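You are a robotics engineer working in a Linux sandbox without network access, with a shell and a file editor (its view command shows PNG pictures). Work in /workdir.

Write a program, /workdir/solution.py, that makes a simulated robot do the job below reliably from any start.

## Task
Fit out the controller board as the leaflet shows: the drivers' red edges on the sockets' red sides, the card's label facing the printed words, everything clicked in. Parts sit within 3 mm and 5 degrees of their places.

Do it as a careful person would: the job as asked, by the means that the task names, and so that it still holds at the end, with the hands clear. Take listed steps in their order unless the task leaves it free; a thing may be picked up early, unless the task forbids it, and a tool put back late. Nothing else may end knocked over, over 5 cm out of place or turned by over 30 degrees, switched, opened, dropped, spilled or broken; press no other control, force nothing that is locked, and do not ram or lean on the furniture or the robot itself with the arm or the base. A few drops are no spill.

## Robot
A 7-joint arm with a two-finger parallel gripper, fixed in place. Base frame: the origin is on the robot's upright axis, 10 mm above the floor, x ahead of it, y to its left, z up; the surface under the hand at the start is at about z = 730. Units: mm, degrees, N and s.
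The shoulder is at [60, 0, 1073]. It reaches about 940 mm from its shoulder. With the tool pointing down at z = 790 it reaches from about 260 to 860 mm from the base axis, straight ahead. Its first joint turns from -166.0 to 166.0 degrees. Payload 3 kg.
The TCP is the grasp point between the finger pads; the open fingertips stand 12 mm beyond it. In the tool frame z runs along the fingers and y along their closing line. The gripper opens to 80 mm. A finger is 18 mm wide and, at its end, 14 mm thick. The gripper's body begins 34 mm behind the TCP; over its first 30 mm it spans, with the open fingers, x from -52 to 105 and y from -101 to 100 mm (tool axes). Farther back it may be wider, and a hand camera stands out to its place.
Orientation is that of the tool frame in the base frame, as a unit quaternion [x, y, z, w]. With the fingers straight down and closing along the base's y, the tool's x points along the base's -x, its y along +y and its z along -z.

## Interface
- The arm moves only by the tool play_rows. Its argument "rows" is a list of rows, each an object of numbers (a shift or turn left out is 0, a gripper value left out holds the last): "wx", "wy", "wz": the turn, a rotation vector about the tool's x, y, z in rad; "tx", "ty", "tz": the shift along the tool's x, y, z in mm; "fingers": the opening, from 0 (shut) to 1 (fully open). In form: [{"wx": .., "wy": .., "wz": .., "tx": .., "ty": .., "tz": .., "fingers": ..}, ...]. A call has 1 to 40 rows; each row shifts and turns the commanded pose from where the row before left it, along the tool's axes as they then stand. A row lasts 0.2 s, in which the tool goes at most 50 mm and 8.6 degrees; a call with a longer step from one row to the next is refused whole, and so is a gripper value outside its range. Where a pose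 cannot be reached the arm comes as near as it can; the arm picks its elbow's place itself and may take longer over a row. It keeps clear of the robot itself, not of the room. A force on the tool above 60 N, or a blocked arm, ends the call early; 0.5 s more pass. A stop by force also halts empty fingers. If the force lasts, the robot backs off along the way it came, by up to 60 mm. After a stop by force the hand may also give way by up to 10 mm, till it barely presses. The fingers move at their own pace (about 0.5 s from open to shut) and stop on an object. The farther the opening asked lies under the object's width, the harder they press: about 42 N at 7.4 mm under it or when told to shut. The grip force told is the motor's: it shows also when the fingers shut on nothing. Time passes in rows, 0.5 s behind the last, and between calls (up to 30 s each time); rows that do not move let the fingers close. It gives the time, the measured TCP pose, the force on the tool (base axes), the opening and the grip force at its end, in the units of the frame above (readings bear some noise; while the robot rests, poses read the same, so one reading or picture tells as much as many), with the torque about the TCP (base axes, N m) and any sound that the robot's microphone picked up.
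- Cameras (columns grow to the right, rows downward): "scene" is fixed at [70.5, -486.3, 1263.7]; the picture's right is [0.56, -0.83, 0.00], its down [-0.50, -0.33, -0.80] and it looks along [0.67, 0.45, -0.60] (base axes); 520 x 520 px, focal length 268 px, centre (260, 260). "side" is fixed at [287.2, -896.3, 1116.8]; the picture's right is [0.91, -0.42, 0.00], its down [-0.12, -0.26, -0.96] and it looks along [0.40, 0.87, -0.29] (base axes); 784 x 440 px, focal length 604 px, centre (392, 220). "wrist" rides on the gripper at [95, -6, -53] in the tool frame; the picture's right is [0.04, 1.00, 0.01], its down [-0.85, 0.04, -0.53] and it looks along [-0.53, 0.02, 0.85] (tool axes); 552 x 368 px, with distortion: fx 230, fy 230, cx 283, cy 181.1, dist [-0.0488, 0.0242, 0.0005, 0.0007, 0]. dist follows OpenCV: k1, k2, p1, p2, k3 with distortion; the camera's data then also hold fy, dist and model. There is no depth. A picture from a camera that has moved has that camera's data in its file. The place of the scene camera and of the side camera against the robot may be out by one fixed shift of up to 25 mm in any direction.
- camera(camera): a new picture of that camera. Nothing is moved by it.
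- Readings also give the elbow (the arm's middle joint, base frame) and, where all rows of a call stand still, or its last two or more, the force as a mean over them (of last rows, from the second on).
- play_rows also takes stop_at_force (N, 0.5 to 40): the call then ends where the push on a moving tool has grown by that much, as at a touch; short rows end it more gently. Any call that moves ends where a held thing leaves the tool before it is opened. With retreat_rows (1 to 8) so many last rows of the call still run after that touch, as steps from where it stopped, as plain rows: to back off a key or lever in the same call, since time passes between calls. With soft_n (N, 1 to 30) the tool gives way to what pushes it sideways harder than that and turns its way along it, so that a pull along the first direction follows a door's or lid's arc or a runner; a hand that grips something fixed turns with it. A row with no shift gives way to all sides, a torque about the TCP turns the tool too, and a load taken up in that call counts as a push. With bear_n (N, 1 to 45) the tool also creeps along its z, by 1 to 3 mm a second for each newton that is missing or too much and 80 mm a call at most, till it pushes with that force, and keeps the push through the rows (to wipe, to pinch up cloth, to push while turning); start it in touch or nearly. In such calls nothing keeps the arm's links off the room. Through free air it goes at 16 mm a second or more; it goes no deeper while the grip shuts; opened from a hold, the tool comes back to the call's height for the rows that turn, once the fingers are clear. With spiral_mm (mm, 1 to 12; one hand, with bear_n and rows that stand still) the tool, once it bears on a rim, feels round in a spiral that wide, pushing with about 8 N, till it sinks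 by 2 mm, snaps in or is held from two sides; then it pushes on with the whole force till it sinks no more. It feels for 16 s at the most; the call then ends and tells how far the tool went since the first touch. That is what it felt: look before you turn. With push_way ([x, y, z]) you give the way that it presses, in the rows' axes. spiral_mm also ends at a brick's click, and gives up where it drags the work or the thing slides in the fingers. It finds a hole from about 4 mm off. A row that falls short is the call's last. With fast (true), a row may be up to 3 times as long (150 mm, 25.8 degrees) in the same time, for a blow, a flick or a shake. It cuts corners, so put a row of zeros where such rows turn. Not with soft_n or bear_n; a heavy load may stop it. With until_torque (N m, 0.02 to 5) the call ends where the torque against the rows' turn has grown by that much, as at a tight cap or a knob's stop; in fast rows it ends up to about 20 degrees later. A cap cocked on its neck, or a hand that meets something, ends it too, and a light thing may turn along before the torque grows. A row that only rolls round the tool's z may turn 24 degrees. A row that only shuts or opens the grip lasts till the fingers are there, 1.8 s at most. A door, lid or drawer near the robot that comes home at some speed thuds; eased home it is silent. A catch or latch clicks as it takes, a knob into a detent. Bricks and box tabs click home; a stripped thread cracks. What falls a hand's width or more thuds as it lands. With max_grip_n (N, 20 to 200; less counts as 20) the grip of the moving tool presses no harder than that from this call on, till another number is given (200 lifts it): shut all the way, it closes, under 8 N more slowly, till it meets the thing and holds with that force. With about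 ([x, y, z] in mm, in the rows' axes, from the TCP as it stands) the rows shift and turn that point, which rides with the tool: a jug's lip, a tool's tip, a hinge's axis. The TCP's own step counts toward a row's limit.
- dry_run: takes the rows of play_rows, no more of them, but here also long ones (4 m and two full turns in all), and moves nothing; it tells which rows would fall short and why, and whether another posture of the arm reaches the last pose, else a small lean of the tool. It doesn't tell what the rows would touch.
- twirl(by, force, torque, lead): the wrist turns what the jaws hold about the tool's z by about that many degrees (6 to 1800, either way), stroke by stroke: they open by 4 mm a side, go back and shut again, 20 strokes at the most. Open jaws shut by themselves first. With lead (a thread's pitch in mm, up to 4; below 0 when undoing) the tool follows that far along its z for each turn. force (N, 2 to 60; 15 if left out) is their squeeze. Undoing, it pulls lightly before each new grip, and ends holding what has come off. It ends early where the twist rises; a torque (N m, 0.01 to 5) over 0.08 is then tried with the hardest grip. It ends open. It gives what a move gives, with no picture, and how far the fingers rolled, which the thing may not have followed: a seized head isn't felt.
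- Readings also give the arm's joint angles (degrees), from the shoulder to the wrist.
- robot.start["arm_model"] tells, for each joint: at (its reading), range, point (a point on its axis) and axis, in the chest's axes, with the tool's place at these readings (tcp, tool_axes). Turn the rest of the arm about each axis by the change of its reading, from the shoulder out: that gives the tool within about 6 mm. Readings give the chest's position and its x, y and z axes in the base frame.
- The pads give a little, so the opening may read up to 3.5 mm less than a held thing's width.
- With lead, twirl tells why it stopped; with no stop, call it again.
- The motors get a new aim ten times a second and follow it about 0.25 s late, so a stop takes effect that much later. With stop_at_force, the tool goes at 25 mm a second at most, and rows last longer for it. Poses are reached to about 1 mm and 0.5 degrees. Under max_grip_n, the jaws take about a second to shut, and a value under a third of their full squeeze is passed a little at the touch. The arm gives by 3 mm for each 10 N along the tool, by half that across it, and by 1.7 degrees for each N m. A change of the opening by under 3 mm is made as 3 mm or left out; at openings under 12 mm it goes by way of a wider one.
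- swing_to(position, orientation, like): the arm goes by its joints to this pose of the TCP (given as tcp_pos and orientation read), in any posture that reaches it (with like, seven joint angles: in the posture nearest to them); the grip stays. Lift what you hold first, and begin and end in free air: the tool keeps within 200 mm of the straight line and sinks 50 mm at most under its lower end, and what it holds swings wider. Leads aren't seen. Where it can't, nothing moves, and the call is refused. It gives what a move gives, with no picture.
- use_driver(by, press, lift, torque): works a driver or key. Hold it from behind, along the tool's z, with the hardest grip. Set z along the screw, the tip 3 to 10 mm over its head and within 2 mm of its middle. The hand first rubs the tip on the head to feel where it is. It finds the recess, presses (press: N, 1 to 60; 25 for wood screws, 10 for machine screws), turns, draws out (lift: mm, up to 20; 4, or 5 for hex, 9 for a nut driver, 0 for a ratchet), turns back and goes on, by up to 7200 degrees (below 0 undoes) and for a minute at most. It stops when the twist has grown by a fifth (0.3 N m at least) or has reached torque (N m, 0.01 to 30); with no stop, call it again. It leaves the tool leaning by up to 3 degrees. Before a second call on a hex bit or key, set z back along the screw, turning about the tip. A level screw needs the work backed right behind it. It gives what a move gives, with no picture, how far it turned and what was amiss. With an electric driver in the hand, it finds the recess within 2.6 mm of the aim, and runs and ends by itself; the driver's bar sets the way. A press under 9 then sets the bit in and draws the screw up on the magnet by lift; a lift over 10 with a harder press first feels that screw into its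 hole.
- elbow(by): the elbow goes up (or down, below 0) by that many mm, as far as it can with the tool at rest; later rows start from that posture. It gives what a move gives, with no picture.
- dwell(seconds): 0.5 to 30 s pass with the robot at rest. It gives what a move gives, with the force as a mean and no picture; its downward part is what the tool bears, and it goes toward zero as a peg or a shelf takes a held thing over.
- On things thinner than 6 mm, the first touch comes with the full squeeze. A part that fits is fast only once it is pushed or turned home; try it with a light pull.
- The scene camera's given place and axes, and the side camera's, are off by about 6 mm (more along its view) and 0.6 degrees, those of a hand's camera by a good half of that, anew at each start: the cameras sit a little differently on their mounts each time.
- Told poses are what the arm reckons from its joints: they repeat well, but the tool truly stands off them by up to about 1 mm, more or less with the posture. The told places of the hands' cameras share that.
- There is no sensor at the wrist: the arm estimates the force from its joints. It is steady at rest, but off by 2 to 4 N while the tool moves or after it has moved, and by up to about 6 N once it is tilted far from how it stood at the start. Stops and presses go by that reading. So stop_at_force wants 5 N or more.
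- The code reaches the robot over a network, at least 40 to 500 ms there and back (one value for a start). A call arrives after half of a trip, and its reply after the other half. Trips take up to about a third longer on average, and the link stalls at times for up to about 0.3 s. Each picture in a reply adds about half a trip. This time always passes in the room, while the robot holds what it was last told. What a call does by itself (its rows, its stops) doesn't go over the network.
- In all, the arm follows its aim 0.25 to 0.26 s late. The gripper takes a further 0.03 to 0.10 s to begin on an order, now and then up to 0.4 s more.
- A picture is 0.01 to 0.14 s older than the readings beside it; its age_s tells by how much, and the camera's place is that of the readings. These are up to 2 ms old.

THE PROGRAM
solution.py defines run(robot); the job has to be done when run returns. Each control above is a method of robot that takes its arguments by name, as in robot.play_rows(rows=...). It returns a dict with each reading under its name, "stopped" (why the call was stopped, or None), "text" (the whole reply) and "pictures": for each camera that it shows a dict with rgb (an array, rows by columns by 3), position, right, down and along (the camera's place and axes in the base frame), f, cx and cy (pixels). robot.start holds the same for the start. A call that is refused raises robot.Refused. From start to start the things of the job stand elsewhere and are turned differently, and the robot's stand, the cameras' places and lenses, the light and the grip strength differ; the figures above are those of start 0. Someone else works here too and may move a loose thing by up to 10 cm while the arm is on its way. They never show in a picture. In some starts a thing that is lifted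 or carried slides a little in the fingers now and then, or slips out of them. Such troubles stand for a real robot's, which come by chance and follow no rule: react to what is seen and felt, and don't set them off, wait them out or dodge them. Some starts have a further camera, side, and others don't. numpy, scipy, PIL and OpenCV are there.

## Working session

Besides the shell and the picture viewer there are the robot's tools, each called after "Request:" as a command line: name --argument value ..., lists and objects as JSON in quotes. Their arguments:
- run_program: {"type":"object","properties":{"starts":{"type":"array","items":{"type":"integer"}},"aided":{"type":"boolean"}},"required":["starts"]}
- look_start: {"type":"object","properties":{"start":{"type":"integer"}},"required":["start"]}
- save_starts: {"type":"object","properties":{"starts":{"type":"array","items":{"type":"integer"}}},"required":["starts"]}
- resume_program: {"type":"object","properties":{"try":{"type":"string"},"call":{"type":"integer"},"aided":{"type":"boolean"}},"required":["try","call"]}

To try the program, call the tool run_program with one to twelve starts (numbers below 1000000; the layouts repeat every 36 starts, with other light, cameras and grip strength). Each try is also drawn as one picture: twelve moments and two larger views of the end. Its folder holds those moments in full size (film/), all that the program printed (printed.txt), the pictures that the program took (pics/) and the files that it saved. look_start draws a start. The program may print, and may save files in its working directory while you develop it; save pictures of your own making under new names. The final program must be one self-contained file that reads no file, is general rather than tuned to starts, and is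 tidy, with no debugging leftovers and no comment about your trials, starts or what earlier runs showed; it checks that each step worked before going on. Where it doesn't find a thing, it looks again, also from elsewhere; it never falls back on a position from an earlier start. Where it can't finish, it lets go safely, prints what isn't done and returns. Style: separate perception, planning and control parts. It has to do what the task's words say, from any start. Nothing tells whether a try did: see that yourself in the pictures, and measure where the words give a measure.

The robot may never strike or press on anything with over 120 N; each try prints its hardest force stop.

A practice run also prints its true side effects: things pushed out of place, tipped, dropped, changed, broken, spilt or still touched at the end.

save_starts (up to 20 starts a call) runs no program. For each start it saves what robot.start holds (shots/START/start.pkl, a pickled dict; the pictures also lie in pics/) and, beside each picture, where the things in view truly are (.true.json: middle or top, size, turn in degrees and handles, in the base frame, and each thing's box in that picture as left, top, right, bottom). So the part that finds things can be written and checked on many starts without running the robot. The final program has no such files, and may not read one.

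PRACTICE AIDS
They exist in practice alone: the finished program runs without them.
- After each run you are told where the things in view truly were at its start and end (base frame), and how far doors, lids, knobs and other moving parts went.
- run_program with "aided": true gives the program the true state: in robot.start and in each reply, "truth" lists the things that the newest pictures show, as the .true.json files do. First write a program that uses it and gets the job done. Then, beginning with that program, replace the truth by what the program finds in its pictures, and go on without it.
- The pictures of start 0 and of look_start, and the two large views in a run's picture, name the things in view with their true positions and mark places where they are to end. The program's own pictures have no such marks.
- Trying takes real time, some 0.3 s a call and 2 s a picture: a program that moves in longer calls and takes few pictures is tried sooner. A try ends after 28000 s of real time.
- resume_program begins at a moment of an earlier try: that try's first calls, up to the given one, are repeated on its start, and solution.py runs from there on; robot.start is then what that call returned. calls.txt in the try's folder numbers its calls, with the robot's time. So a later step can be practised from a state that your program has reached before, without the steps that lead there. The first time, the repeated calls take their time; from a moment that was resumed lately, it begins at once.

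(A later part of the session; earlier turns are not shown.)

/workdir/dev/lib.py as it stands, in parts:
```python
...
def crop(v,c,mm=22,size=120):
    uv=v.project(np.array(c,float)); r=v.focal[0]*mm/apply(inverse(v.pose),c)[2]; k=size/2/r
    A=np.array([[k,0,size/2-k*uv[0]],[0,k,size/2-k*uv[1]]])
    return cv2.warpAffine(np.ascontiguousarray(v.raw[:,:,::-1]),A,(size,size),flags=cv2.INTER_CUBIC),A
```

View /workdir/runs/051_start4067/film.png

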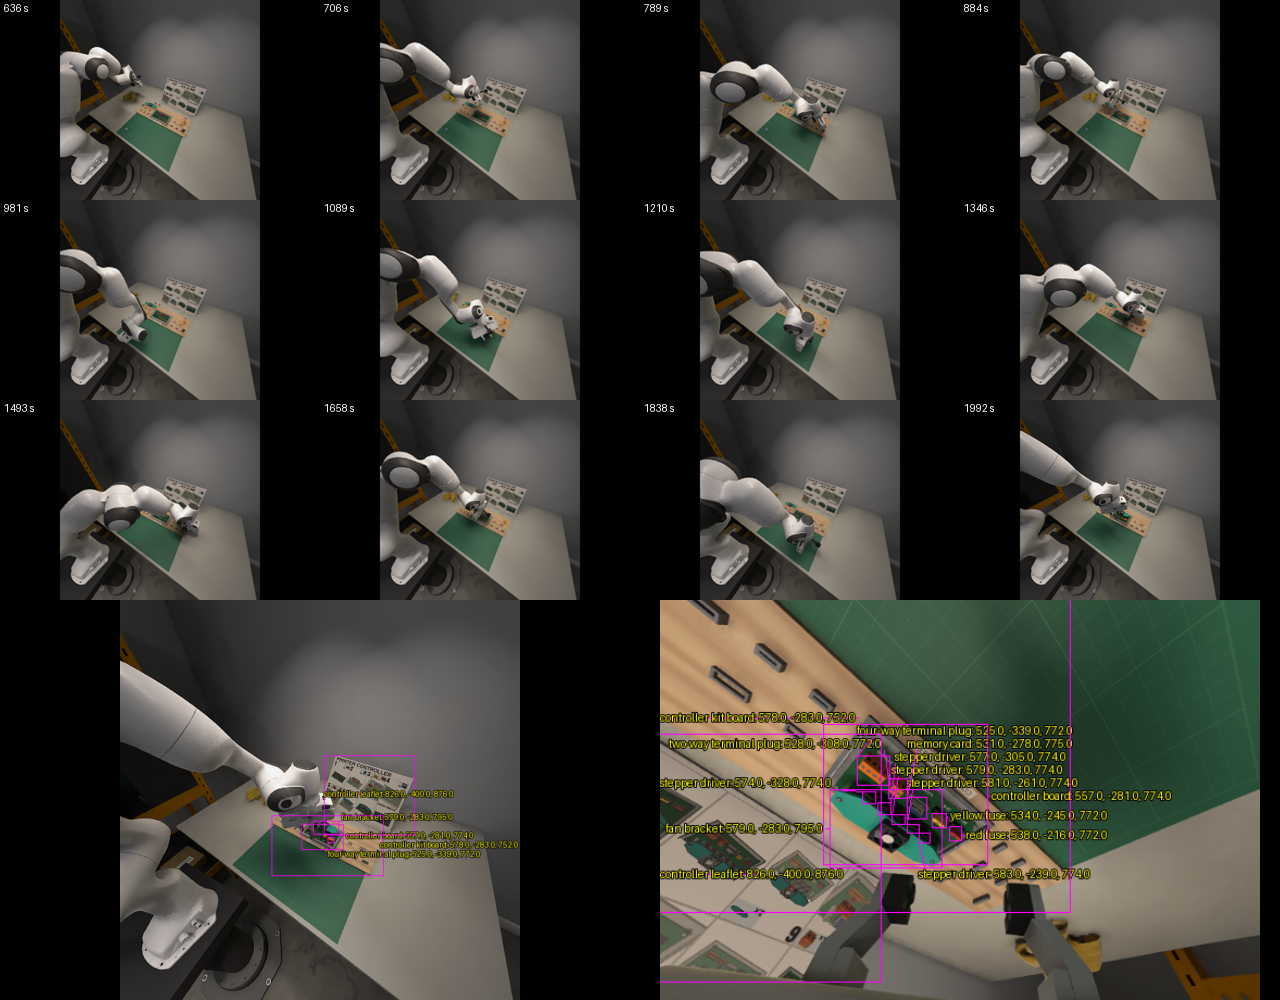

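```bash
cd /workdir && grep -n -E "FIT|PRINT|plan |stopped|LEG|REFUSED" runs/051_start4067/log.txt | cut -c1-210 | head -90; cat /tmp/mt.py
```

```text
1:[38 691s]     play_rows ["stopped in row 19: the force on the tool changed by as much as was asked; the commanded pose now lies on the row's line,"] F [0.5, -0.5, 1.9] w 0.0 q [ -28   34    0  117    0   28 -
30:[119 872s] FIT driver 1
36:[133 902s]     play_rows ["stopped in row 13: the force on the tool changed by as much as was asked; the commanded pose now lies on the row's line,"] F [-1.0, -0.4, 1.7] w 0.0 q [ -12   31  -11  121   12   2
40:[147 921s] FIT driver 2
46:[160 940s]     play_rows ["stopped in row 13: the force on the tool changed by as much as was asked; the commanded pose now lies on the row's line,"] F [0.0, -1.5, 2.2] w 0.0 q [ -15   32  -10  119   11   30
50:[175 960s] FIT driver 3
52:[181 969s]   plan driver ev 27 stand tilt -56 yaw -101 m 0.45 bite 0.53 w 18.8 open 31.9 0.4s
58:[206 1006s]   plan driver ev 30 seat tilt 0 yaw 84 m 1.00 bite 1.00 w 13.0 open 24.0 0.0s
63:[226 1033s]     play_rows ["stopped in row 11: the force on the tool changed by as much as was asked; the commanded pose now lies on the row's line,"] F [-0.4, -1.4, 1.7] w 11.8 q [ -36   33    7  117   -8  
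72:[237 1046s] FIT driver 4
75:[241 1051s]   plan driver ev 34 lay tilt 8 yaw 14 m 0.93 bite 1.13 w 18.8 open 31.9 0.4s
81:[263 1083s]   plan driver ev 37 stand tilt -56 yaw 81 m 0.44 bite 0.52 w 18.8 open 31.9 0.3s
87:[289 1120s]   plan driver ev 40 seat tilt -0 yaw 100 m 1.00 bite 1.00 w 13.0 open 24.0 0.0s
92:[307 1145s]     play_rows ["stopped in row 10: the force on the tool changed by as much as was asked; the commanded pose now lies on the row's line,"] F [0.5, -1.8, 2.8] w 11.8 q [-52  37  21 114 -24  32 -98
101:[319 1160s] FIT driver 5
104:[323 1166s]   plan driver ev 44 stand tilt 33 yaw 144 m 0.55 bite 0.53 w 18.8 open 31.9 0.3s
110:[349 1207s]   plan driver ev 47 seat tilt -0 yaw -97 m 1.00 bite 1.00 w 13.0 open 24.0 0.0s
115:[367 1236s]     play_rows ["stopped in row 10: the force on the tool changed by as much as was asked; the commanded pose now lies on the row's line,"] F [0.2, -0.9, 2.0] w 11.8 q [ -45   36   12  112  -14  
124:[380 1252s] FIT the red fuse
127:[384 1259s]   plan fuser ev 51 lay tilt -0 yaw 2 m 0.82 bite 0.83 w 17.6 open 30.6 0.2s
133:[406 1290s]   plan fuser ev 54 stand tilt -48 yaw 83 m 0.15 bite 0.18 w 17.6 open 30.6 0.1s
136:[420 1309s]     play_rows ['stopped in row 7: the held thing left the tool; the commanded pose is now the measured one'] F [0.0, -1.0, 0.8] w 0.0 q [-38  26  -5 126 -56  36 -48]
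137:[420 1309s] PRINT the red fuse: the part slipped out; trying again.
144:[433 1327s]   plan fuser ev 59 stand tilt -48 yaw -94 m 0.11 bite 0.15 w 17.6 open 30.6 0.1s
154:[488 1396s]   plan fuser ev 62 seat tilt 0 yaw 86 m 1.00 bite 1.00 w 4.6 open 15.6 0.0s
159:[508 1425s]     play_rows ["stopped in row 5: the force on the tool changed by as much as was asked; the commanded pose now lies on the row's line, "] F [0.0, -0.3, 2.5] w 3.4 q [-54  29  26 130 -30  25 -87
168:[528 1450s] FIT the yellow fuse
171:[532 1456s]   plan fusey ev 66 lay tilt -0 yaw -13 m 0.22 bite 0.81 w 17.3 open 26.5 0.3s
174:[543 1470s]     play_rows ['stopped in row 3: the held thing left the tool; the commanded pose is now the measured one'] F [-0.7, -1.7, -0.7] w 0.0 q [-53  47   7  92  -7  40 -30]
175:[543 1470s] PRINT the yellow fuse: the part slipped out; trying again.
181:[552 1482s]   plan fusey ev 70 lay tilt -0 yaw -6 m 0.45 bite 0.97 w 17.3 open 30.5 0.2s
182:[552 1482s]   plan fusey ev 71 lay tilt -0 yaw -6 m 0.45 bite 0.97 w 17.3 open 30.5 0.2s
188:[574 1511s]   plan fusey ev 74 stand tilt -48 yaw 84 m 0.08 bite 0.13 w 17.6 open 30.6 0.2s
198:[620 1568s]   plan fusey ev 77 seat tilt 0 yaw -96 m 1.00 bite 1.00 w 4.6 open 15.6 0.0s
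203:[640 1602s]     play_rows ["stopped in row 7: the force on the tool changed by as much as was asked; the commanded pose now lies on the row's line, "] F [-0.4, -1.4, 4.0] w 3.4 q [-59  31  29 127 -33  28 -8
207:[649 1614s]     play_rows ['heard: snap', 'stopped in row 4: the force on the tool passed its limit at 68 N (the readings are from after the stop); the commanded p'] F [-1.4, -0.1, 3.7] w 3.4 q [-58  32  28
212:[656 1622s] FIT the card
215:[660 1630s]   plan card ev 81 seat tilt -0 yaw -91 m 1.00 bite 1.00 w 1.9 open 12.9 0.0s
220:[681 1662s]     play_rows ["stopped in row 11: the force on the tool changed by as much as was asked; the commanded pose now lies on the row's line,"] F [1.0, -1.1, 1.3] w 0.8 q [ -26   27   -3  127    3   
229:[696 1681s] FIT the two-way plug
232:[700 1688s]   plan plug2 ev 85 lay tilt 16 yaw -46 m 0.81 bite 1.15 w 13.9 open 26.9 0.3s
238:[725 1724s]   plan plug2 ev 88 stand tilt -52 yaw 85 m 0.80 bite 1.95 w 13.9 open 26.9 0.3s
244:[752 1761s]   plan plug2 ev 91 seat tilt 0 yaw -6 m 1.00 bite 1.00 w 11.7 open 22.7 0.0s
249:[772 1788s]     play_rows ["stopped in row 8: the force on the tool changed by as much as was asked; the commanded pose now lies on the row's line, "] F [1.7, -0.4, 3.4] w 10.7 q [ -53   31   18  123  -20  
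258:[785 1804s] FIT the four-way plug
261:[789 1810s]   plan plug4 ev 95 lay tilt -0 yaw -55 m 0.98 bite 2.96 w 27.8 open 40.8 0.3s
267:[810 1843s]   plan plug4 ev 98 stand tilt -52 yaw 84 m 0.80 bite 1.91 w 27.8 open 40.8 0.3s
273:[836 1878s]   plan plug4 ev 101 seat tilt 0 yaw -6 m 1.00 bite 1.00 w 11.7 open 22.7 0.0s
278:[854 1903s]     play_rows ["stopped in row 7: the force on the tool changed by as much as was asked; the commanded pose now lies on the row's line, "] F [1.2, -1.6, 3.1] w 10.7 q [ -55   33   18  120  -20  
287:[873 1928s] FIT the fan
290:[877 1935s]   plan fan ev 105 seat tilt -0 yaw -96 m 1.00 bite 1.00 w 37.0 open 48.0 0.0s
295:[895 1962s]     play_rows ["stopped in row 7: the force on the tool changed by as much as was asked; the commanded pose now lies on the row's line, "] F [0.2, -0.9, 1.4] w 35.7 q [-51  33  22 117 -22  33 -9
304:[916 1992s] PRINT All parts are clicked in.
N=np.array([(x,24,0.2) for x in(-48,-24,0,24,48)]+[(-68,-28,-1.9),(-36,-28,-1.9),(0,-28,2.2),(32,-28,-1.9),(66,-28,-1.9),(0,24,23.5)])
for k,s in E.items():
    A=np.array([r.split() for r in s.split(';')],float); b=A[-1]; y=np.radians(b[3]); R=np.array([[np.cos(y),-np.sin(y),0],[np.sin(y),np.cos(y),0],[0,0,1]])
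    P=(A[:-1,:3]-b[:3])@R; P[:5]=P[:5][np.argsort(P[:5,0])]; S=(P*N).sum()/(N*N).sum(); d=A[:-1,3]-b[3]
    keyed=[0,1,2,3,4,7]; ang=np.abs((d+90)%180-90); ang[keyed]=np.abs((d[keyed]+180)%360-180)
    print(k,'scale %.3f worst %.1f mm %.0f deg'%(S,np.linalg.norm(P-S*N,axis=1).max(),ang.max()))
```

```bash
cd /workdir && cat src/*.py > solution.py && cp solution.py dev/final_v5.py.txt && awk 'length>120' solution.py; python3 -m pyflakes solution.py 2>&1 | head; grep -n -E "truth|open\(|pickle|imwrite|imread|TODO|debug" solution.py; grep -n "#" solution.py | cut -c1-140
```

```text
python3.13: No module named pyflakes
19:# ======================================================================================
20:# Geometry
21:# ======================================================================================
144:# ======================================================================================
145:# The kit's drawings, at nominal size; the true scale is measured.
146:# Kit frame: origin on the wood under the controller's middle, y away from the printed words.
147:# Part frames: z up and axes as the kit's when the part is seated.
148:# ======================================================================================
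368:# ======================================================================================
369:# Perception: pictures, edge fits and the kit
370:# ======================================================================================
676:# ======================================================================================
677:# Perception: colours and parts
678:# ======================================================================================
680:# Hue with its half width, then the ranges of saturation and of brightness against the wood.
1166:# ======================================================================================
1167:# Planning: the arm's reach and the hand's ways
1168:# ======================================================================================
1359:Leg = collections.namedtuple("Leg", "poses joints")  # without poses, a swing to the joint angles
1706:# ======================================================================================
1707:# Control: the arm
1708:# ======================================================================================
1832:# ======================================================================================
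1833:# Control: the job
1834:# ======================================================================================
1860:    # ---- finding things
2026:    # ---- handling parts
```

Request:
run_program --starts '[5003,5044,5085,5126,5167,5208,5249,5290,5331,5372,5413,5454]'

```text
start 5003: the program ran to its end; ended at 1736 s after 945 calls; force stops 0; side effects: none; picture: runs/052_start5003/film.png
truly, at the start (base frame, mm): stepper driver middle [559.0, -133.0, 758.0], turned -106.0 degrees; stepper driver middle [510.0, -69.0, 758.0], turned -6.0 degrees; stepper driver middle [622.0, -22.0, 758.0], turned -37.0 degrees; stepper driver middle [709.0, -140.0, 754.0], turned -166.0 degrees; stepper driver middle [529.0, -439.0, 758.0], turned -152.0 degrees; red fuse middle [636.0, -514.0, 754.0], turned 92.0 degrees; yellow fuse middle [528.0, -507.0, 754.0], turned 167.0 degrees; memory card middle [496.0, -525.0, 767.0], turned 89.0 degrees; two-way terminal plug middle [709.0, -190.0, 750.0], turned 44.0 degrees; four-way terminal plug middle [586.0, -515.0, 758.0], turned 35.0 degrees; fan bracket middle [650.0, -104.0, 768.0], turned -96.0 degrees
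truly, at the end (base frame, mm): stepper driver middle [585.0, -266.0, 774.0], turned -96.0 degrees; stepper driver middle [582.0, -288.0, 774.0], turned -96.0 degrees; stepper driver middle [578.0, -332.0, 774.0], turned -96.0 degrees; stepper driver middle [580.0, -310.0, 774.0], turned -96.0 degrees; stepper driver middle [587.0, -244.0, 774.0], turned -96.0 degrees; red fuse middle [541.0, -220.0, 772.0], turned -96.0 degrees; yellow fuse middle [538.0, -250.0, 772.0], turned 84.0 degrees; memory card middle [534.0, -283.0, 775.0], turned -96.0 degrees; two-way terminal plug middle [531.0, -313.0, 772.0], turned -96.0 degrees; four-way terminal plug middle [528.0, -344.0, 772.0], turned -96.0 degrees; fan bracket middle [582.0, -288.0, 795.0], turned -96.0 degrees; controller board middle [560.0, -286.0, 774.0], turned -96.0 degrees; controller kit board middle [582.0, -288.0, 752.0], turned -96.0 degrees; controller leaflet middle [826.0, -400.0, 876.0], turned -100.0 degrees
driver 3: the part slipped out; trying again.
All parts are clicked in.

start 5044: the program ran to its end; ended at 1550 s after 1038 calls; force stops 2, the hardest at 77 N; side effects: none; picture: runs/052_start5044/film.png
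truly, at the start (base frame, mm): stepper driver middle [364.0, 499.0, 758.0], turned -1.0 degrees; stepper driver middle [338.0, 697.0, 754.0], turned 178.0 degrees; stepper driver middle [370.0, 408.0, 750.0], turned -111.0 degrees; stepper driver middle [443.0, 518.0, 758.0], turned -25.0 degrees; stepper driver middle [615.0, 500.0, 758.0], turned -78.0 degrees; red fuse middle [663.0, 278.0, 754.0], turned -22.0 degrees; yellow fuse middle [564.0, 270.0, 754.0], turned 94.0 degrees; memory card middle [646.0, 214.0, 767.0], turned 131.0 degrees; two-way terminal plug middle [714.0, 286.0, 758.0], turned -165.0 degrees; four-way terminal plug middle [742.0, 350.0, 758.0], turned 64.0 degrees; fan bracket middle [447.0, 625.0, 768.0], turned -47.0 degrees; controller board middle [519.0, 431.0, 774.0], turned -47.0 degrees; controller kit board middle [536.0, 447.0, 752.0], turned -47.0 degrees
truly, at the end (base frame, mm): stepper driver middle [522.0, 464.0, 774.0], turned -47.0 degrees; stepper driver middle [569.0, 414.0, 774.0], turned -46.0 degrees; stepper driver middle [507.0, 481.0, 774.0], turned -47.0 degrees; stepper driver middle [538.0, 448.0, 774.0], turned -47.0 degrees; stepper driver middle [554.0, 431.0, 774.0], turned -47.0 degrees; red fuse middle [458.0, 461.0, 772.0], turned -47.0 degrees; yellow fuse middle [478.0, 438.0, 772.0], turned 133.0 degrees; memory card middle [502.0, 414.0, 776.0], turned -47.0 degrees; two-way terminal plug middle [523.0, 391.0, 772.0], turned -47.0 degrees; four-way terminal plug middle [545.0, 368.0, 772.0], turned -47.0 degrees; fan bracket middle [538.0, 448.0, 796.0], turned 133.0 degrees; controller board middle [521.0, 432.0, 774.0], turned -47.0 degrees; controller kit board middle [537.0, 448.0, 752.0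], turned -47.0 degrees; controller leaflet middle [813.0, 532.0, 875.0], turned -56.0 degrees
the red fuse: the part slipped out; trying again.
the red fuse: the part slipped out; trying again.
All parts are clicked in.

start 5085: the program ran to its end; ended at 1593 s after 928 calls; force stops 2, the hardest at 63 N; side effects: none; picture: runs/052_start5085/film.png
truly, at the start (base frame, mm): stepper driver middle [535.0, 562.0, 761.0], turned -35.0 degrees; stepper driver middle [591.0, 561.0, 761.0], turned 93.0 degrees; stepper driver middle [504.0, 500.0, 761.0], turned 174.0 degrees; stepper driver middle [705.0, 482.0, 756.0], turned -72.0 degrees; stepper driver middle [604.0, 443.0, 761.0], turned -92.0 degrees; red fuse middle [509.0, 67.0, 747.0], turned -87.0 degrees; yellow fuse middle [481.0, 323.0, 747.0], turned 160.0 degrees; memory card middle [542.0, 9.0, 769.0], turned 85.0 degrees; two-way terminal plug middle [682.0, 117.0, 760.0], turned -43.0 degrees; four-way terminal plug middle [681.0, 66.0, 760.0], turned -146.0 degrees; fan bracket middle [648.0, 479.0, 770.0], turned 95.0 degrees; controller board middle [584.0, 278.0, 777.0], turned -85.0 degrees; controller kit board middle [607.0, 280.0, 754.0], turned -85.0 degrees
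truly, at the end (base frame, mm): stepper driver middle [608.0, 281.0, 777.0], turned -85.0 degrees; stepper driver middle [610.0, 257.0, 777.0], turned -85.0 degrees; stepper driver middle [603.0, 327.0, 777.0], turned -85.0 degrees; stepper driver middle [612.0, 234.0, 777.0], turned -85.0 degrees; stepper driver middle [605.0, 304.0, 777.0], turned -85.0 degrees; red fuse middle [551.0, 342.0, 775.0], turned 95.0 degrees; yellow fuse middle [554.0, 311.0, 775.0], turned -85.0 degrees; memory card middle [557.0, 276.0, 779.0], turned -85.0 degrees; two-way terminal plug middle [560.0, 245.0, 775.0], turned -86.0 degrees; four-way terminal plug middle [563.0, 212.0, 775.0], turned -85.0 degrees; fan bracket middle [608.0, 281.0, 800.0], turned 95.0 degrees; controller board middle [584.0, 279.0, 777.0], turned -85.0 degrees; controller kit board middle [607.0, 280.0, 754.0], turned -85.0 degrees; controller leaflet middle [849.0, 177.0, 878.0], turned -84.0 degrees
All parts are clicked in.

start 5126: the program ran to its end; ended at 1643 s after 885 calls; force stops 0; side effects: none; picture: runs/052_start5126/film.png
truly, at the start (base frame, mm): stepper driver middle [685.0, 385.0, 755.0], turned -105.0 degrees; stepper driver middle [557.0, 301.0, 751.0], turned 89.0 degrees; stepper driver middle [566.0, 253.0, 753.0], turned 172.0 degrees; stepper driver middle [652.0, 217.0, 759.0], turned -149.0 degrees; stepper driver middle [775.0, 119.0, 759.0], turned -172.0 degrees; red fuse middle [769.0, -144.0, 755.0], turned -90.0 degrees; yellow fuse middle [557.0, 174.0, 746.0], turned 86.0 degrees; memory card middle [609.0, -161.0, 767.0], turned 106.0 degrees; two-way terminal plug middle [649.0, 262.0, 759.0], turned 124.0 degrees; four-way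 terminal plug middle [583.0, -84.0, 759.0], turned 152.0 degrees; fan bracket middle [738.0, 282.0, 768.0], turned -90.0 degrees; controller board middle [660.0, 97.0, 774.0], turned -90.0 degrees; controller kit board middle [683.0, 97.0, 753.0], turned -90.0 degrees
truly, at the end (base frame, mm): stepper driver middle [685.0, 54.0, 774.0], turned -90.0 degrees; stepper driver middle [685.0, 98.0, 774.0], turned -90.0 degrees; stepper driver middle [685.0, 142.0, 774.0], turned -90.0 degrees; stepper driver middle [685.0, 120.0, 774.0], turned -90.0 degrees; stepper driver middle [685.0, 76.0, 774.0], turned -90.0 degrees; red fuse middle [636.0, 160.0, 773.0], turned -90.0 degrees; yellow fuse middle [637.0, 131.0, 772.0], turned -90.0 degrees; memory card middle [637.0, 98.0, 776.0], turned -90.0 degrees; two-way terminal plug middle [637.0, 68.0, 772.0], turned 90.0 degrees; four-way terminal plug middle [637.0, 37.0, 773.0], turned -90.0 degrees; fan bracket middle [685.0, 98.0, 796.0], turned -90.0 degrees; controller board middle [663.0, 98.0, 774.0], turned -90.0 degrees; controller kit board middle [685.0, 98.0, 753.0], turned -90.0 degrees; controller leaflet middle [971.0, 13.0, 877.0], turned -95.0 degrees
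All parts are clicked in.

start 5167: the program ran to its end; ended at 1708 s after 1025 calls; force stops 0; side effects: none; picture: runs/052_start5167/film.png
truly, at the start (base frame, mm): stepper driver middle [599.0, 21.0, 760.0], turned 97.0 degrees; stepper driver middle [550.0, 26.0, 760.0], turned -146.0 degrees; stepper driver middle [579.0, 157.0, 756.0], turned 179.0 degrees; stepper driver middle [768.0, -11.0, 751.0], turned -178.0 degrees; stepper driver middle [625.0, -15.0, 760.0], turned 146.0 degrees; red fuse middle [584.0, -321.0, 755.0], turned -124.0 degrees; yellow fuse middle [534.0, -57.0, 747.0], turned 23.0 degrees; memory card middle [624.0, -382.0, 768.0], turned 86.0 degrees; two-way terminal plug middle [766.0, -278.0, 759.0], turned 4.0 degrees; four-way terminal plug middle [749.0, -379.0, 759.0], turned -14.0 degrees; fan bracket middle [705.0, 47.0, 769.0], turned 59.0 degrees; controller board middle [636.0, -147.0, 776.0], turned -87.0 degrees; controller kit board middle [659.0, -146.0, 754.0], turned -87.0 degrees; yellow towel middle [687.0, 350.0, 770.0], its own corners [[712.0, 451.0, 753.0], [615.0, 366.0, 746.0], [667.0, 227.0, 747.0], [733.0, 400.0, 760.0]], 20% lying open
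truly, at the end (base frame, mm): stepper driver middle [661.0, -146.0, 776.0], turned -87.0 degrees; stepper driver middle [660.0, -124.0, 776.0], turned -87.0 degrees; stepper driver middle [663.0, -192.0, 776.0], turned -87.0 degrees; stepper driver middle [662.0, -169.0, 776.0], turned -87.0 degrees; stepper driver middle [658.0, -101.0, 776.0], turned -87.0 degrees; red fuse middle [608.0, -85.0, 774.0], turned 93.0 degrees; yellow fuse middle [610.0, -115.0, 774.0], turned 93.0 degrees; memory card middle [611.0, -149.0, 778.0], turned -87.0 degrees; two-way terminal plug middle [613.0, -179.0, 774.0], turned -87.0 degrees; four-way terminal plug middle [615.0, -211.0, 774.0], turned 93.0 degrees; fan bracket middle [661.0, -146.0, 798.0], turned 93.0 degrees; controller board middle [638.0, -148.0, 776.0], turned -87.0 degrees; controller kit board middle [661.0, -146.0, 754.0], turned -87.0 degrees; controller leaflet middle [951.0, -219.0, 877.0], turned -86.0 degrees
the red fuse: the part did not go into its holder; trying again.
the four-way plug: the fingers did not close on the part as planned; trying again.
All parts are clicked in.

start 5208: the program ran to its end; ended at 1465 s after 964 calls; force stops 0; side effects: none; picture: runs/052_start5208/film.png
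truly, at the start (base frame, mm): stepper driver middle [421.0, 557.0, 757.0], turned -178.0 degrees; stepper driver middle [380.0, 577.0, 753.0], turned 147.0 degrees; stepper driver middle [441.0, 481.0, 757.0], turned -103.0 degrees; stepper driver middle [738.0, 366.0, 757.0], turned 62.0 degrees; stepper driver middle [569.0, 584.0, 751.0], turned 43.0 degrees; red fuse middle [486.0, 335.0, 748.0], turned -136.0 degrees; yellow fuse middle [664.0, 208.0, 752.0], turned -4.0 degrees; memory card middle [763.0, 130.0, 766.0], turned 141.0 degrees; two-way terminal plug middle [664.0, 422.0, 757.0], turned -124.0 degrees; four-way terminal plug middle [743.0, 212.0, 757.0], turned 158.0 degrees; fan bracket middle [513.0, 547.0, 767.0], turned 138.0 degrees; controller board middle [606.0, 352.0, 774.0], turned -42.0 degrees; controller kit board middle [622.0, 370.0, 751.0], turned -42.0 degrees
truly, at the end (base frame, mm): stepper driver middle [626.0, 371.0, 774.0], turned -41.0 degrees; stepper driver middle [644.0, 355.0, 774.0], turned -41.0 degrees; stepper driver middle [590.0, 402.0, 774.0], turned -42.0 degrees; stepper driver middle [608.0, 387.0, 774.0], turned -41.0 degrees; stepper driver middle [662.0, 339.0, 774.0], turned -41.0 degrees; red fuse middle [540.0, 377.0, 772.0], turned -41.0 degrees; yellow fuse middle [564.0, 356.0, 772.0], turned 139.0 degrees; memory card middle [591.0, 332.0, 776.0], turned -42.0 degrees; two-way terminal plug middle [615.0, 310.0, 772.0], turned 138.0 degrees; four-way terminal plug middle [641.0, 288.0, 772.0], turned -42.0 degrees; fan bracket middle [626.0, 371.0, 797.0], turned -41.0 degrees; controller board middle [610.0, 353.0, 774.0], turned -41.0 degrees; controller kit board middle [625.0, 371.0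, 751.0], turned -41.0 degrees; controller leaflet middle [910.0, 493.0, 874.0], turned -37.0 degrees
driver 3: the part slipped out; trying again.
the red fuse: the part slipped out; trying again.
the fan: the part slipped out; trying again.
All parts are clicked in.

start 5249: the program ran to its end; ended at 1503 s after 1037 calls; force stops 0; side effects: none; picture: runs/052_start5249/film.png
truly, at the start (base frame, mm): stepper driver middle [491.0, -214.0, 750.0], turned -28.0 degrees; stepper driver middle [530.0, -165.0, 750.0], turned 80.0 degrees; stepper driver middle [520.0, -73.0, 750.0], turned -8.0 degrees; stepper driver middle [728.0, -201.0, 745.0], turned -76.0 degrees; stepper driver middle [649.0, -449.0, 750.0], turned -56.0 degrees; red fuse middle [548.0, -214.0, 745.0], turned 62.0 degrees; yellow fuse middle [533.0, -481.0, 745.0], turned 23.0 degrees; memory card middle [512.0, -573.0, 759.0], turned 90.0 degrees; two-way terminal plug middle [570.0, -464.0, 749.0], turned -176.0 degrees; four-way terminal plug middle [637.0, -601.0, 749.0], turned -51.0 degrees; fan bracket middle [649.0, -132.0, 760.0], turned 71.0 degrees; controller board middle [551.0, -337.0, 766.0], turned -94.0 degrees; controller kit board middle [575.0, -339.0, 743.0], turned -94.0 degrees
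truly, at the end (base frame, mm): stepper driver middle [582.0, -293.0, 766.0], turned -95.0 degrees; stepper driver middle [578.0, -340.0, 766.0], turned -95.0 degrees; stepper driver middle [576.0, -363.0, 766.0], turned -94.0 degrees; stepper driver middle [574.0, -387.0, 766.0], turned -94.0 degrees; stepper driver middle [580.0, -316.0, 766.0], turned -94.0 degrees; red fuse middle [532.0, -269.0, 764.0], turned 86.0 degrees; yellow fuse middle [530.0, -300.0, 764.0], turned 86.0 degrees; memory card middle [527.0, -336.0, 768.0], turned -94.0 degrees; two-way terminal plug middle [524.0, -367.0, 764.0], turned -94.0 degrees; four-way terminal plug middle [522.0, -400.0, 764.0], turned -95.0 degrees; fan bracket middle [578.0, -340.0, 789.0], turned 86.0 degrees; controller board middle [554.0, -338.0, 766.0], turned -94.0 degrees; controller kit board middle [578.0, -340.0, 743.0], turned -94.0 degrees; controller leaflet middle [791.0, -530.0, 867.0], turned -94.0 degrees
All parts are clicked in.

start 5290: the program ran to its end; ended at 1439 s after 974 calls; force stops 0; side effects: none; picture: runs/052_start5290/film.png
truly, at the start (base frame, mm): stepper driver middle [610.0, 95.0, 758.0], turned 88.0 degrees; stepper driver middle [465.0, 27.0, 756.0], turned 174.0 degrees; stepper driver middle [592.0, 22.0, 762.0], turned 56.0 degrees; stepper driver middle [706.0, -147.0, 754.0], turned 159.0 degrees; stepper driver middle [705.0, -339.0, 758.0], turned -28.0 degrees; red fuse middle [589.0, -497.0, 757.0], turned -145.0 degrees; yellow fuse middle [474.0, -177.0, 755.0], turned 36.0 degrees; memory card middle [490.0, -471.0, 770.0], turned 73.0 degrees; two-way terminal plug middle [605.0, -99.0, 761.0], turned 119.0 degrees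; four-way terminal plug middle [641.0, -539.0, 753.0], turned -1.0 degrees; fan bracket middle [662.0, -56.0, 771.0], turned -99.0 degrees; yellow towel middle [666.0, 263.0, 772.0], its own corners [[701.0, 361.0, 755.0], [597.0, 286.0, 748.0], [634.0, 143.0, 750.0], [718.0, 308.0, 762.0]], 20% lying open; controller board middle [565.0, -227.0, 777.0], turned -93.0 degrees
truly, at the end (base frame, mm): stepper driver middle [585.0, -274.0, 777.0], turned -93.0 degrees; stepper driver middle [587.0, -229.0, 777.0], turned -93.0 degrees; stepper driver middle [586.0, -251.0, 777.0], turned -93.0 degrees; stepper driver middle [589.0, -207.0, 777.0], turned -93.0 degrees; stepper driver middle [590.0, -185.0, 777.0], turned -93.0 degrees; red fuse middle [542.0, -164.0, 775.0], turned 87.0 degrees; yellow fuse middle [541.0, -194.0, 775.0], turned 87.0 degrees; memory card middle [539.0, -227.0, 779.0], turned -93.0 degrees; two-way terminal plug middle [538.0, -257.0, 775.0], turned 87.0 degrees; four-way terminal plug middle [536.0, -288.0, 775.0], turned 87.0 degrees; fan bracket middle [587.0, -229.0, 799.0], turned -93.0 degrees; controller board middle [565.0, -228.0, 777.0], turned -93.0 degrees; controller kit board middle [588.0, -229.0, 756.0], turned -93.0 degrees; controller leaflet middle [841.0, -302.0, 880.0], turned -91.0 degrees
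All parts are clicked in.

start 5331: the program ran to its end; ended at 1554 s after 998 calls; force stops 0; side effects: none; picture: runs/052_start5331/film.png
truly, at the start (base frame, mm): stepper driver middle [640.0, -27.0, 758.0], turned -62.0 degrees; stepper driver middle [556.0, -127.0, 758.0], turned -40.0 degrees; stepper driver middle [642.0, 49.0, 754.0], turned 86.0 degrees; stepper driver middle [761.0, -24.0, 750.0], turned 41.0 degrees; stepper driver middle [786.0, -72.0, 754.0], turned -105.0 degrees; red fuse middle [554.0, -468.0, 746.0], turned -153.0 degrees; yellow fuse middle [535.0, -191.0, 752.0], turned -58.0 degrees; memory card middle [626.0, -511.0, 767.0], turned 85.0 degrees; two-way terminal plug middle [788.0, -129.0, 749.0], turned 142.0 degrees; four-way terminal plug middle [581.0, -394.0, 758.0], turned -79.0 degrees; fan bracket middle [701.0, -77.0, 768.0], turned 87.0 degrees; controller board middle [631.0, -261.0, 774.0], turned -85.0 degrees; controller kit board middle [654.0, -259.0, 752.0], turned -85.0 degrees
truly, at the end (base frame, mm): stepper driver middle [655.0, -239.0, 774.0], turned -85.0 degrees; stepper driver middle [652.0, -217.0, 774.0], turned -85.0 degrees; stepper driver middle [657.0, -262.0, 774.0], turned -85.0 degrees; stepper driver middle [661.0, -306.0, 774.0], turned -85.0 degrees; stepper driver middle [659.0, -284.0, 774.0], turned -85.0 degrees; red fuse middle [603.0, -203.0, 772.0], turned 95.0 degrees; yellow fuse middle [605.0, -233.0, 772.0], turned -85.0 degrees; memory card middle [608.0, -266.0, 776.0], turned -85.0 degrees; two-way terminal plug middle [611.0, -296.0, 772.0], turned -85.0 degrees; four-way terminal plug middle [614.0, -327.0, 772.0], turned 95.0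 degrees; fan bracket middle [657.0, -262.0, 796.0], turned -85.0 degrees; controller board middle [634.0, -264.0, 774.0], turned -85.0 degrees; controller kit board middle [656.0, -261.0, 752.0], turned -85.0 degrees; controller leaflet middle [950.0, -379.0, 876.0], turned -90.0 degrees
driver 2: the part slipped out; trying again.
All parts are clicked in.

start 5372: the program ran to its end; ended at 1714 s after 1147 calls; force stops 0; side effects: none; picture: runs/052_start5372/film.png
truly, at the start (base frame, mm): stepper driver middle [457.0, -87.0, 750.0], turned 155.0 degrees; stepper driver middle [507.0, -9.0, 755.0], turned -172.0 degrees; stepper driver middle [607.0, 48.0, 755.0], turned -149.0 degrees; stepper driver middle [752.0, -77.0, 750.0], turned 86.0 degrees; stepper driver middle [709.0, -149.0, 748.0], turned -4.0 degrees; red fuse middle [628.0, -460.0, 750.0], turned -103.0 degrees; yellow fuse middle [512.0, -465.0, 750.0], turned 84.0 degrees; memory card middle [483.0, -489.0, 763.0], turned 80.0 degrees; two-way terminal plug middle [642.0, -285.0, 754.0], turned 121.0 degrees; four-way terminal plug middle [450.0, -359.0, 749.0], turned -110.0 degrees; fan bracket middle [654.0, -47.0, 764.0], turned -95.0 degrees; controller board middle [556.0, -230.0, 770.0], turned -95.0 degrees; controller kit board middle [579.0, -232.0, 748.0], turned -95.0 degrees
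truly, at the end (base frame, mm): stepper driver middle [586.0, -188.0, 770.0], turned -96.0 degrees; stepper driver middle [584.0, -210.0, 770.0], turned -96.0 degrees; stepper driver middle [580.0, -256.0, 770.0], turned -96.0 degrees; stepper driver middle [578.0, -279.0, 770.0], turned -96.0 degrees; stepper driver middle [582.0, -233.0, 770.0], turned -95.0 degrees; red fuse middle [539.0, -164.0, 768.0], turned -95.0 degrees; yellow fuse middle [536.0, -195.0, 768.0], turned 85.0 degrees; memory card middle [533.0, -229.0, 772.0], turned -96.0 degrees; two-way terminal plug middle [530.0, -259.0, 768.0], turned 84.0 degrees; four-way terminal plug middle [527.0, -291.0, 768.0], turned -95.0 degrees; fan bracket middle [582.0, -233.0, 793.0], turned -95.0 degrees; controller board middle [559.0, -231.0, 770.0], turned -95.0 degrees; controller kit board middle [582.0, -233.0, 748.0], turned -95.0 degrees; controller leaflet middle [823.0, -421.0, 872.0], turned -89.0 degrees
driver 2: the part slipped out; trying again.
driver 4: the part slipped out; trying again.
driver 5: the part slipped out; trying again.
driver 5: the part slipped out; trying again.
driver 5: the part slipped out; trying again.
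the two-way plug: the part slipped out; trying again.
All parts are clicked in.

start 5413: the program ran to its end; ended at 1374 s after 923 calls; force stops 0; side effects: none; picture: runs/052_start5413/film.png
truly, at the start (base frame, mm): stepper driver middle [548.0, 63.0, 757.0], turned 7.0 degrees; stepper driver middle [536.0, 171.0, 749.0], turned -12.0 degrees; stepper driver middle [518.0, 8.0, 757.0], turned -173.0 degrees; stepper driver middle [694.0, -35.0, 754.0], turned 153.0 degrees; stepper driver middle [684.0, -176.0, 754.0], turned 83.0 degrees; red fuse middle [550.0, -291.0, 749.0], turned 173.0 degrees; yellow fuse middle [732.0, -356.0, 749.0], turned -13.0 degrees; memory card middle [572.0, -396.0, 762.0], turned 86.0 degrees; two-way terminal plug middle [638.0, -313.0, 754.0], turned 159.0 degrees; four-way terminal plug middle [708.0, -417.0, 749.0], turned -7.0 degrees; fan bracket middle [650.0, 75.0, 763.0], turned -83.0 degrees; controller board middle [593.0, -123.0, 769.0], turned -83.0 degrees; controller kit board middle [615.0, -120.0, 747.0], turned -83.0 degrees
truly, at the end (base frame, mm): stepper driver middle [619.0, -143.0, 769.0], turned -83.0 degrees; stepper driver middle [622.0, -165.0, 769.0], turned -83.0 degrees; stepper driver middle [614.0, -97.0, 769.0], turned -83.0 degrees; stepper driver middle [616.0, -120.0, 769.0], turned -83.0 degrees; stepper driver middle [611.0, -75.0, 769.0], turned -83.0 degrees; red fuse middle [560.0, -62.0, 767.0], turned 97.0 degrees; yellow fuse middle [563.0, -92.0, 768.0], turned 97.0 degrees; memory card middle [567.0, -126.0, 771.0], turned -84.0 degrees; two-way terminal plug middle [571.0, -156.0, 767.0], turned -84.0 degrees; four-way terminal plug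 middle [575.0, -188.0, 767.0], turned 97.0 degrees; fan bracket middle [616.0, -120.0, 792.0], turned 97.0 degrees; controller board middle [594.0, -123.0, 769.0], turned -83.0 degrees; controller kit board middle [616.0, -120.0, 747.0], turned -83.0 degrees; controller leaflet middle [905.0, -212.0, 871.0], turned -74.0 degrees
All parts are clicked in.

start 5454: the program ran to its end; ended at 1609 s after 931 calls; force stops 0; side effects: none; picture: runs/052_start5454/film.png
truly, at the start (base frame, mm): stepper driver middle [413.0, 497.0, 752.0], turned 111.0 degrees; stepper driver middle [433.0, 372.0, 752.0], turned -60.0 degrees; stepper driver middle [507.0, 370.0, 752.0], turned 141.0 degrees; stepper driver middle [623.0, 440.0, 752.0], turned -180.0 degrees; stepper driver middle [662.0, 413.0, 752.0], turned -54.0 degrees; red fuse middle [713.0, 116.0, 747.0], turned -84.0 degrees; yellow fuse middle [713.0, 86.0, 747.0], turned 54.0 degrees; memory card middle [763.0, 109.0, 761.0], turned 148.0 degrees; two-way terminal plug middle [720.0, 329.0, 752.0], turned 91.0 degrees; four-way terminal plug middle [829.0, 217.0, 752.0], turned 163.0 degrees; fan bracket middle [527.0, 511.0, 759.0], turned -6.0 degrees; yellow towel middle [322.0, 707.0, 761.0], its own corners [[273.0, 800.0, 744.0], [258.0, 672.0, 737.0], [389.0, 603.0, 739.0], [323.0, 776.0, 752.0]], 20% lying open
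truly, at the end (base frame, mm): stepper driver middle [665.0, 286.0, 768.0], turned -45.0 degrees; stepper driver middle [615.0, 336.0, 768.0], turned -45.0 degrees; stepper driver middle [599.0, 353.0, 768.0], turned -45.0 degrees; stepper driver middle [648.0, 303.0, 768.0], turned -45.0 degrees; stepper driver middle [632.0, 320.0, 768.0], turned -45.0 degrees; red fuse middle [549.0, 331.0, 766.0], turned 135.0 degrees; yellow fuse middle [571.0, 309.0, 766.0], turned 135.0 degrees; memory card middle [596.0, 284.0, 770.0], turned -45.0 degrees; two-way terminal plug middle [618.0, 262.0, 766.0], turned -45.0 degrees; four-way terminal plug middle [641.0, 238.0, 766.0], turned -45.0 degrees; fan bracket middle [632.0, 320.0, 791.0], turned 135.0 degrees; controller board middle [615.0, 303.0, 768.0], turned -45.0 degrees; controller kit board middle [632.0, 319.0, 746.0], turned -45.0 degrees; controller leaflet middle [899.0, 385.0, 869.0], turned -45.0 degrees
All parts are clicked in.
```

```bash
cd /workdir && cat > /tmp/m52.py <<'E'
import numpy as np
E={
5003:"585 -266 774 -96;582 -288 774 -96;578 -332 774 -96;580 -310 774 -96;587 -244 774 -96;541 -220 772 -96;538 -250 772 84;534 -283 775 -96;531 -313 772 -96;528 -344 772 -96;582 -288 795 -96;560 -286 774 -96",
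5044:"522 464 774 -47;569 414 774 -46;507 481 774 -47;538 448 774 -47;554 431 774 -47;458 461 772 -47;478 438 772 133;502 414 776 -47;523 391 772 -47;545 368 772 -47;538 448 796 133;521 432 774 -47",
5085:"608 281 777 -85;610 257 777 -85;603 327 777 -85;612 234 777 -85;605 304 777 -85;551 342 775 95;554 311 775 -85;557 276 779 -85;560 245 775 -86;563 212 775 -85;608 281 800 95;584 279 777 -85",
5126:"685 54 774 -90;685 98 774 -90;685 142 774 -90;685 120 774 -90;685 76 774 -90;636 160 773 -90;637 131 772 -90;637 98 776 -90;637 68 772 90;637 37 773 -90;685 98 796 -90;663 98 774 -90",
5167:"661 -146 776 -87;660 -124 776 -87;663 -192 776 -87;662 -169 776 -87;658 -101 776 -87;608 -85 774 93;610 -115 774 93;611 -149 778 -87;613 -179 774 -87;615 -211 774 93;661 -146 798 93;638 -148 776 -87",
5208:"626 371 774 -41;644 355 774 -41;590 402 774 -42;608 387 774 -41;662 339 774 -41;540 377 772 -41;564 356 772 139;591 332 776 -42;615 310 772 138;641 288 772 -42;626 371 797 -41;610 353 774 -41",
5249:"582 -293 766 -95;578 -340 766 -95;576 -363 766 -94;574 -387 766 -94;580 -316 766 -94;532 -269 764 86;530 -300 764 86;527 -336 768 -94;524 -367 764 -94;522 -400 764 -95;578 -340 789 86;554 -338 766 -94",
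5290:"585 -274 777 -93;587 -229 777 -93;586 -251 777 -93;589 -207 777 -93;590 -185 777 -93;542 -164 775 87;541 -194 775 87;539 -227 779 -93;538 -257 775 87;536 -288 775 87;587 -229 799 -93;565 -228 777 -93",
5331:"655 -239 774 -85;652 -217 774 -85;657 -262 774 -85;661 -306 774 -85;659 -284 774 -85;603 -203 772 95;605 -233 772 -85;608 -266 776 -85;611 -296 772 -85;614 -327 772 95;657 -262 796 -85;634 -264 774 -85",
5372:"586 -188 770 -96;584 -210 770 -96;580 -256 770 -96;578 -279 770 -96;582 -233 770 -95;539 -164 768 -95;536 -195 768 85;533 -229 772 -96;530 -259 768 84;527 -291 768 -95;582 -233 793 -95;559 -231 770 -95",
5413:"619 -143 769 -83;622 -165 769 -83;614 -97 769 -83;616 -120 769 -83;611 -75 769 -83;560 -62 767 97;563 -92 768 97;567 -126 771 -84;571 -156 767 -84;575 -188 767 97;616 -120 792 97;594 -123 769 -83",
5454:"665 286 768 -45;615 336 768 -45;599 353 768 -45;648 303 768 -45;632 320 768 -45;549 331 766 135;571 309 766 135;596 284 770 -45;618 262 766 -45;641 238 766 -45;632 320 791 135;615 303 768 -45",
}
exec(open('/tmp/mt.py').read())
E
python3 /tmp/m52.py; ls runs/052_start5003 runs/052_start5003/film | head -30
python3 - <<'E'
from PIL import Image, ImageDraw
import glob
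fs=sorted(glob.glob('/workdir/runs/052_start*/film.png'))
W=Image.new('RGB',(4*400,3*267))
for i,f in enumerate(fs):
    im=Image.open(f).convert('RGB').crop((660,600,1260,1000)).resize((400,267)); ImageDraw.Draw(im).text((4,4),f.split('start')[1][:4],fill='white')
    W.paste(im,(400*(i%4),267*(i//4)))
W.save('/tmp/ends52.png')
E
```

```text
5003 scale 0.927 worst 1.1 mm 0 deg
5044 scale 0.952 worst 0.9 mm 1 deg
5085 scale 0.975 worst 1.0 mm 1 deg
5126 scale 0.921 worst 1.6 mm 0 deg
5167 scale 0.946 worst 0.9 mm 0 deg
5208 scale 1.004 worst 1.1 mm 1 deg
5249 scale 0.983 worst 1.3 mm 1 deg
5290 scale 0.927 worst 0.9 mm 0 deg
5331 scale 0.933 worst 1.0 mm 0 deg
5372 scale 0.951 worst 0.9 mm 1 deg
5413 scale 0.949 worst 1.0 mm 1 deg
5454 scale 0.977 worst 0.7 mm 0 deg
runs/052_start5003:
calls.txt
film
film.png
pics
printed.txt
solution.py

runs/052_start5003/film:
00_0s.png
01_55s.png
02_91s.png
03_179s.png
04_290s.png
05_403s.png
06_618s.png
07_805s.png
08_997s.png
09_1229s.png
10_1440s.png
11_1736s.png
```

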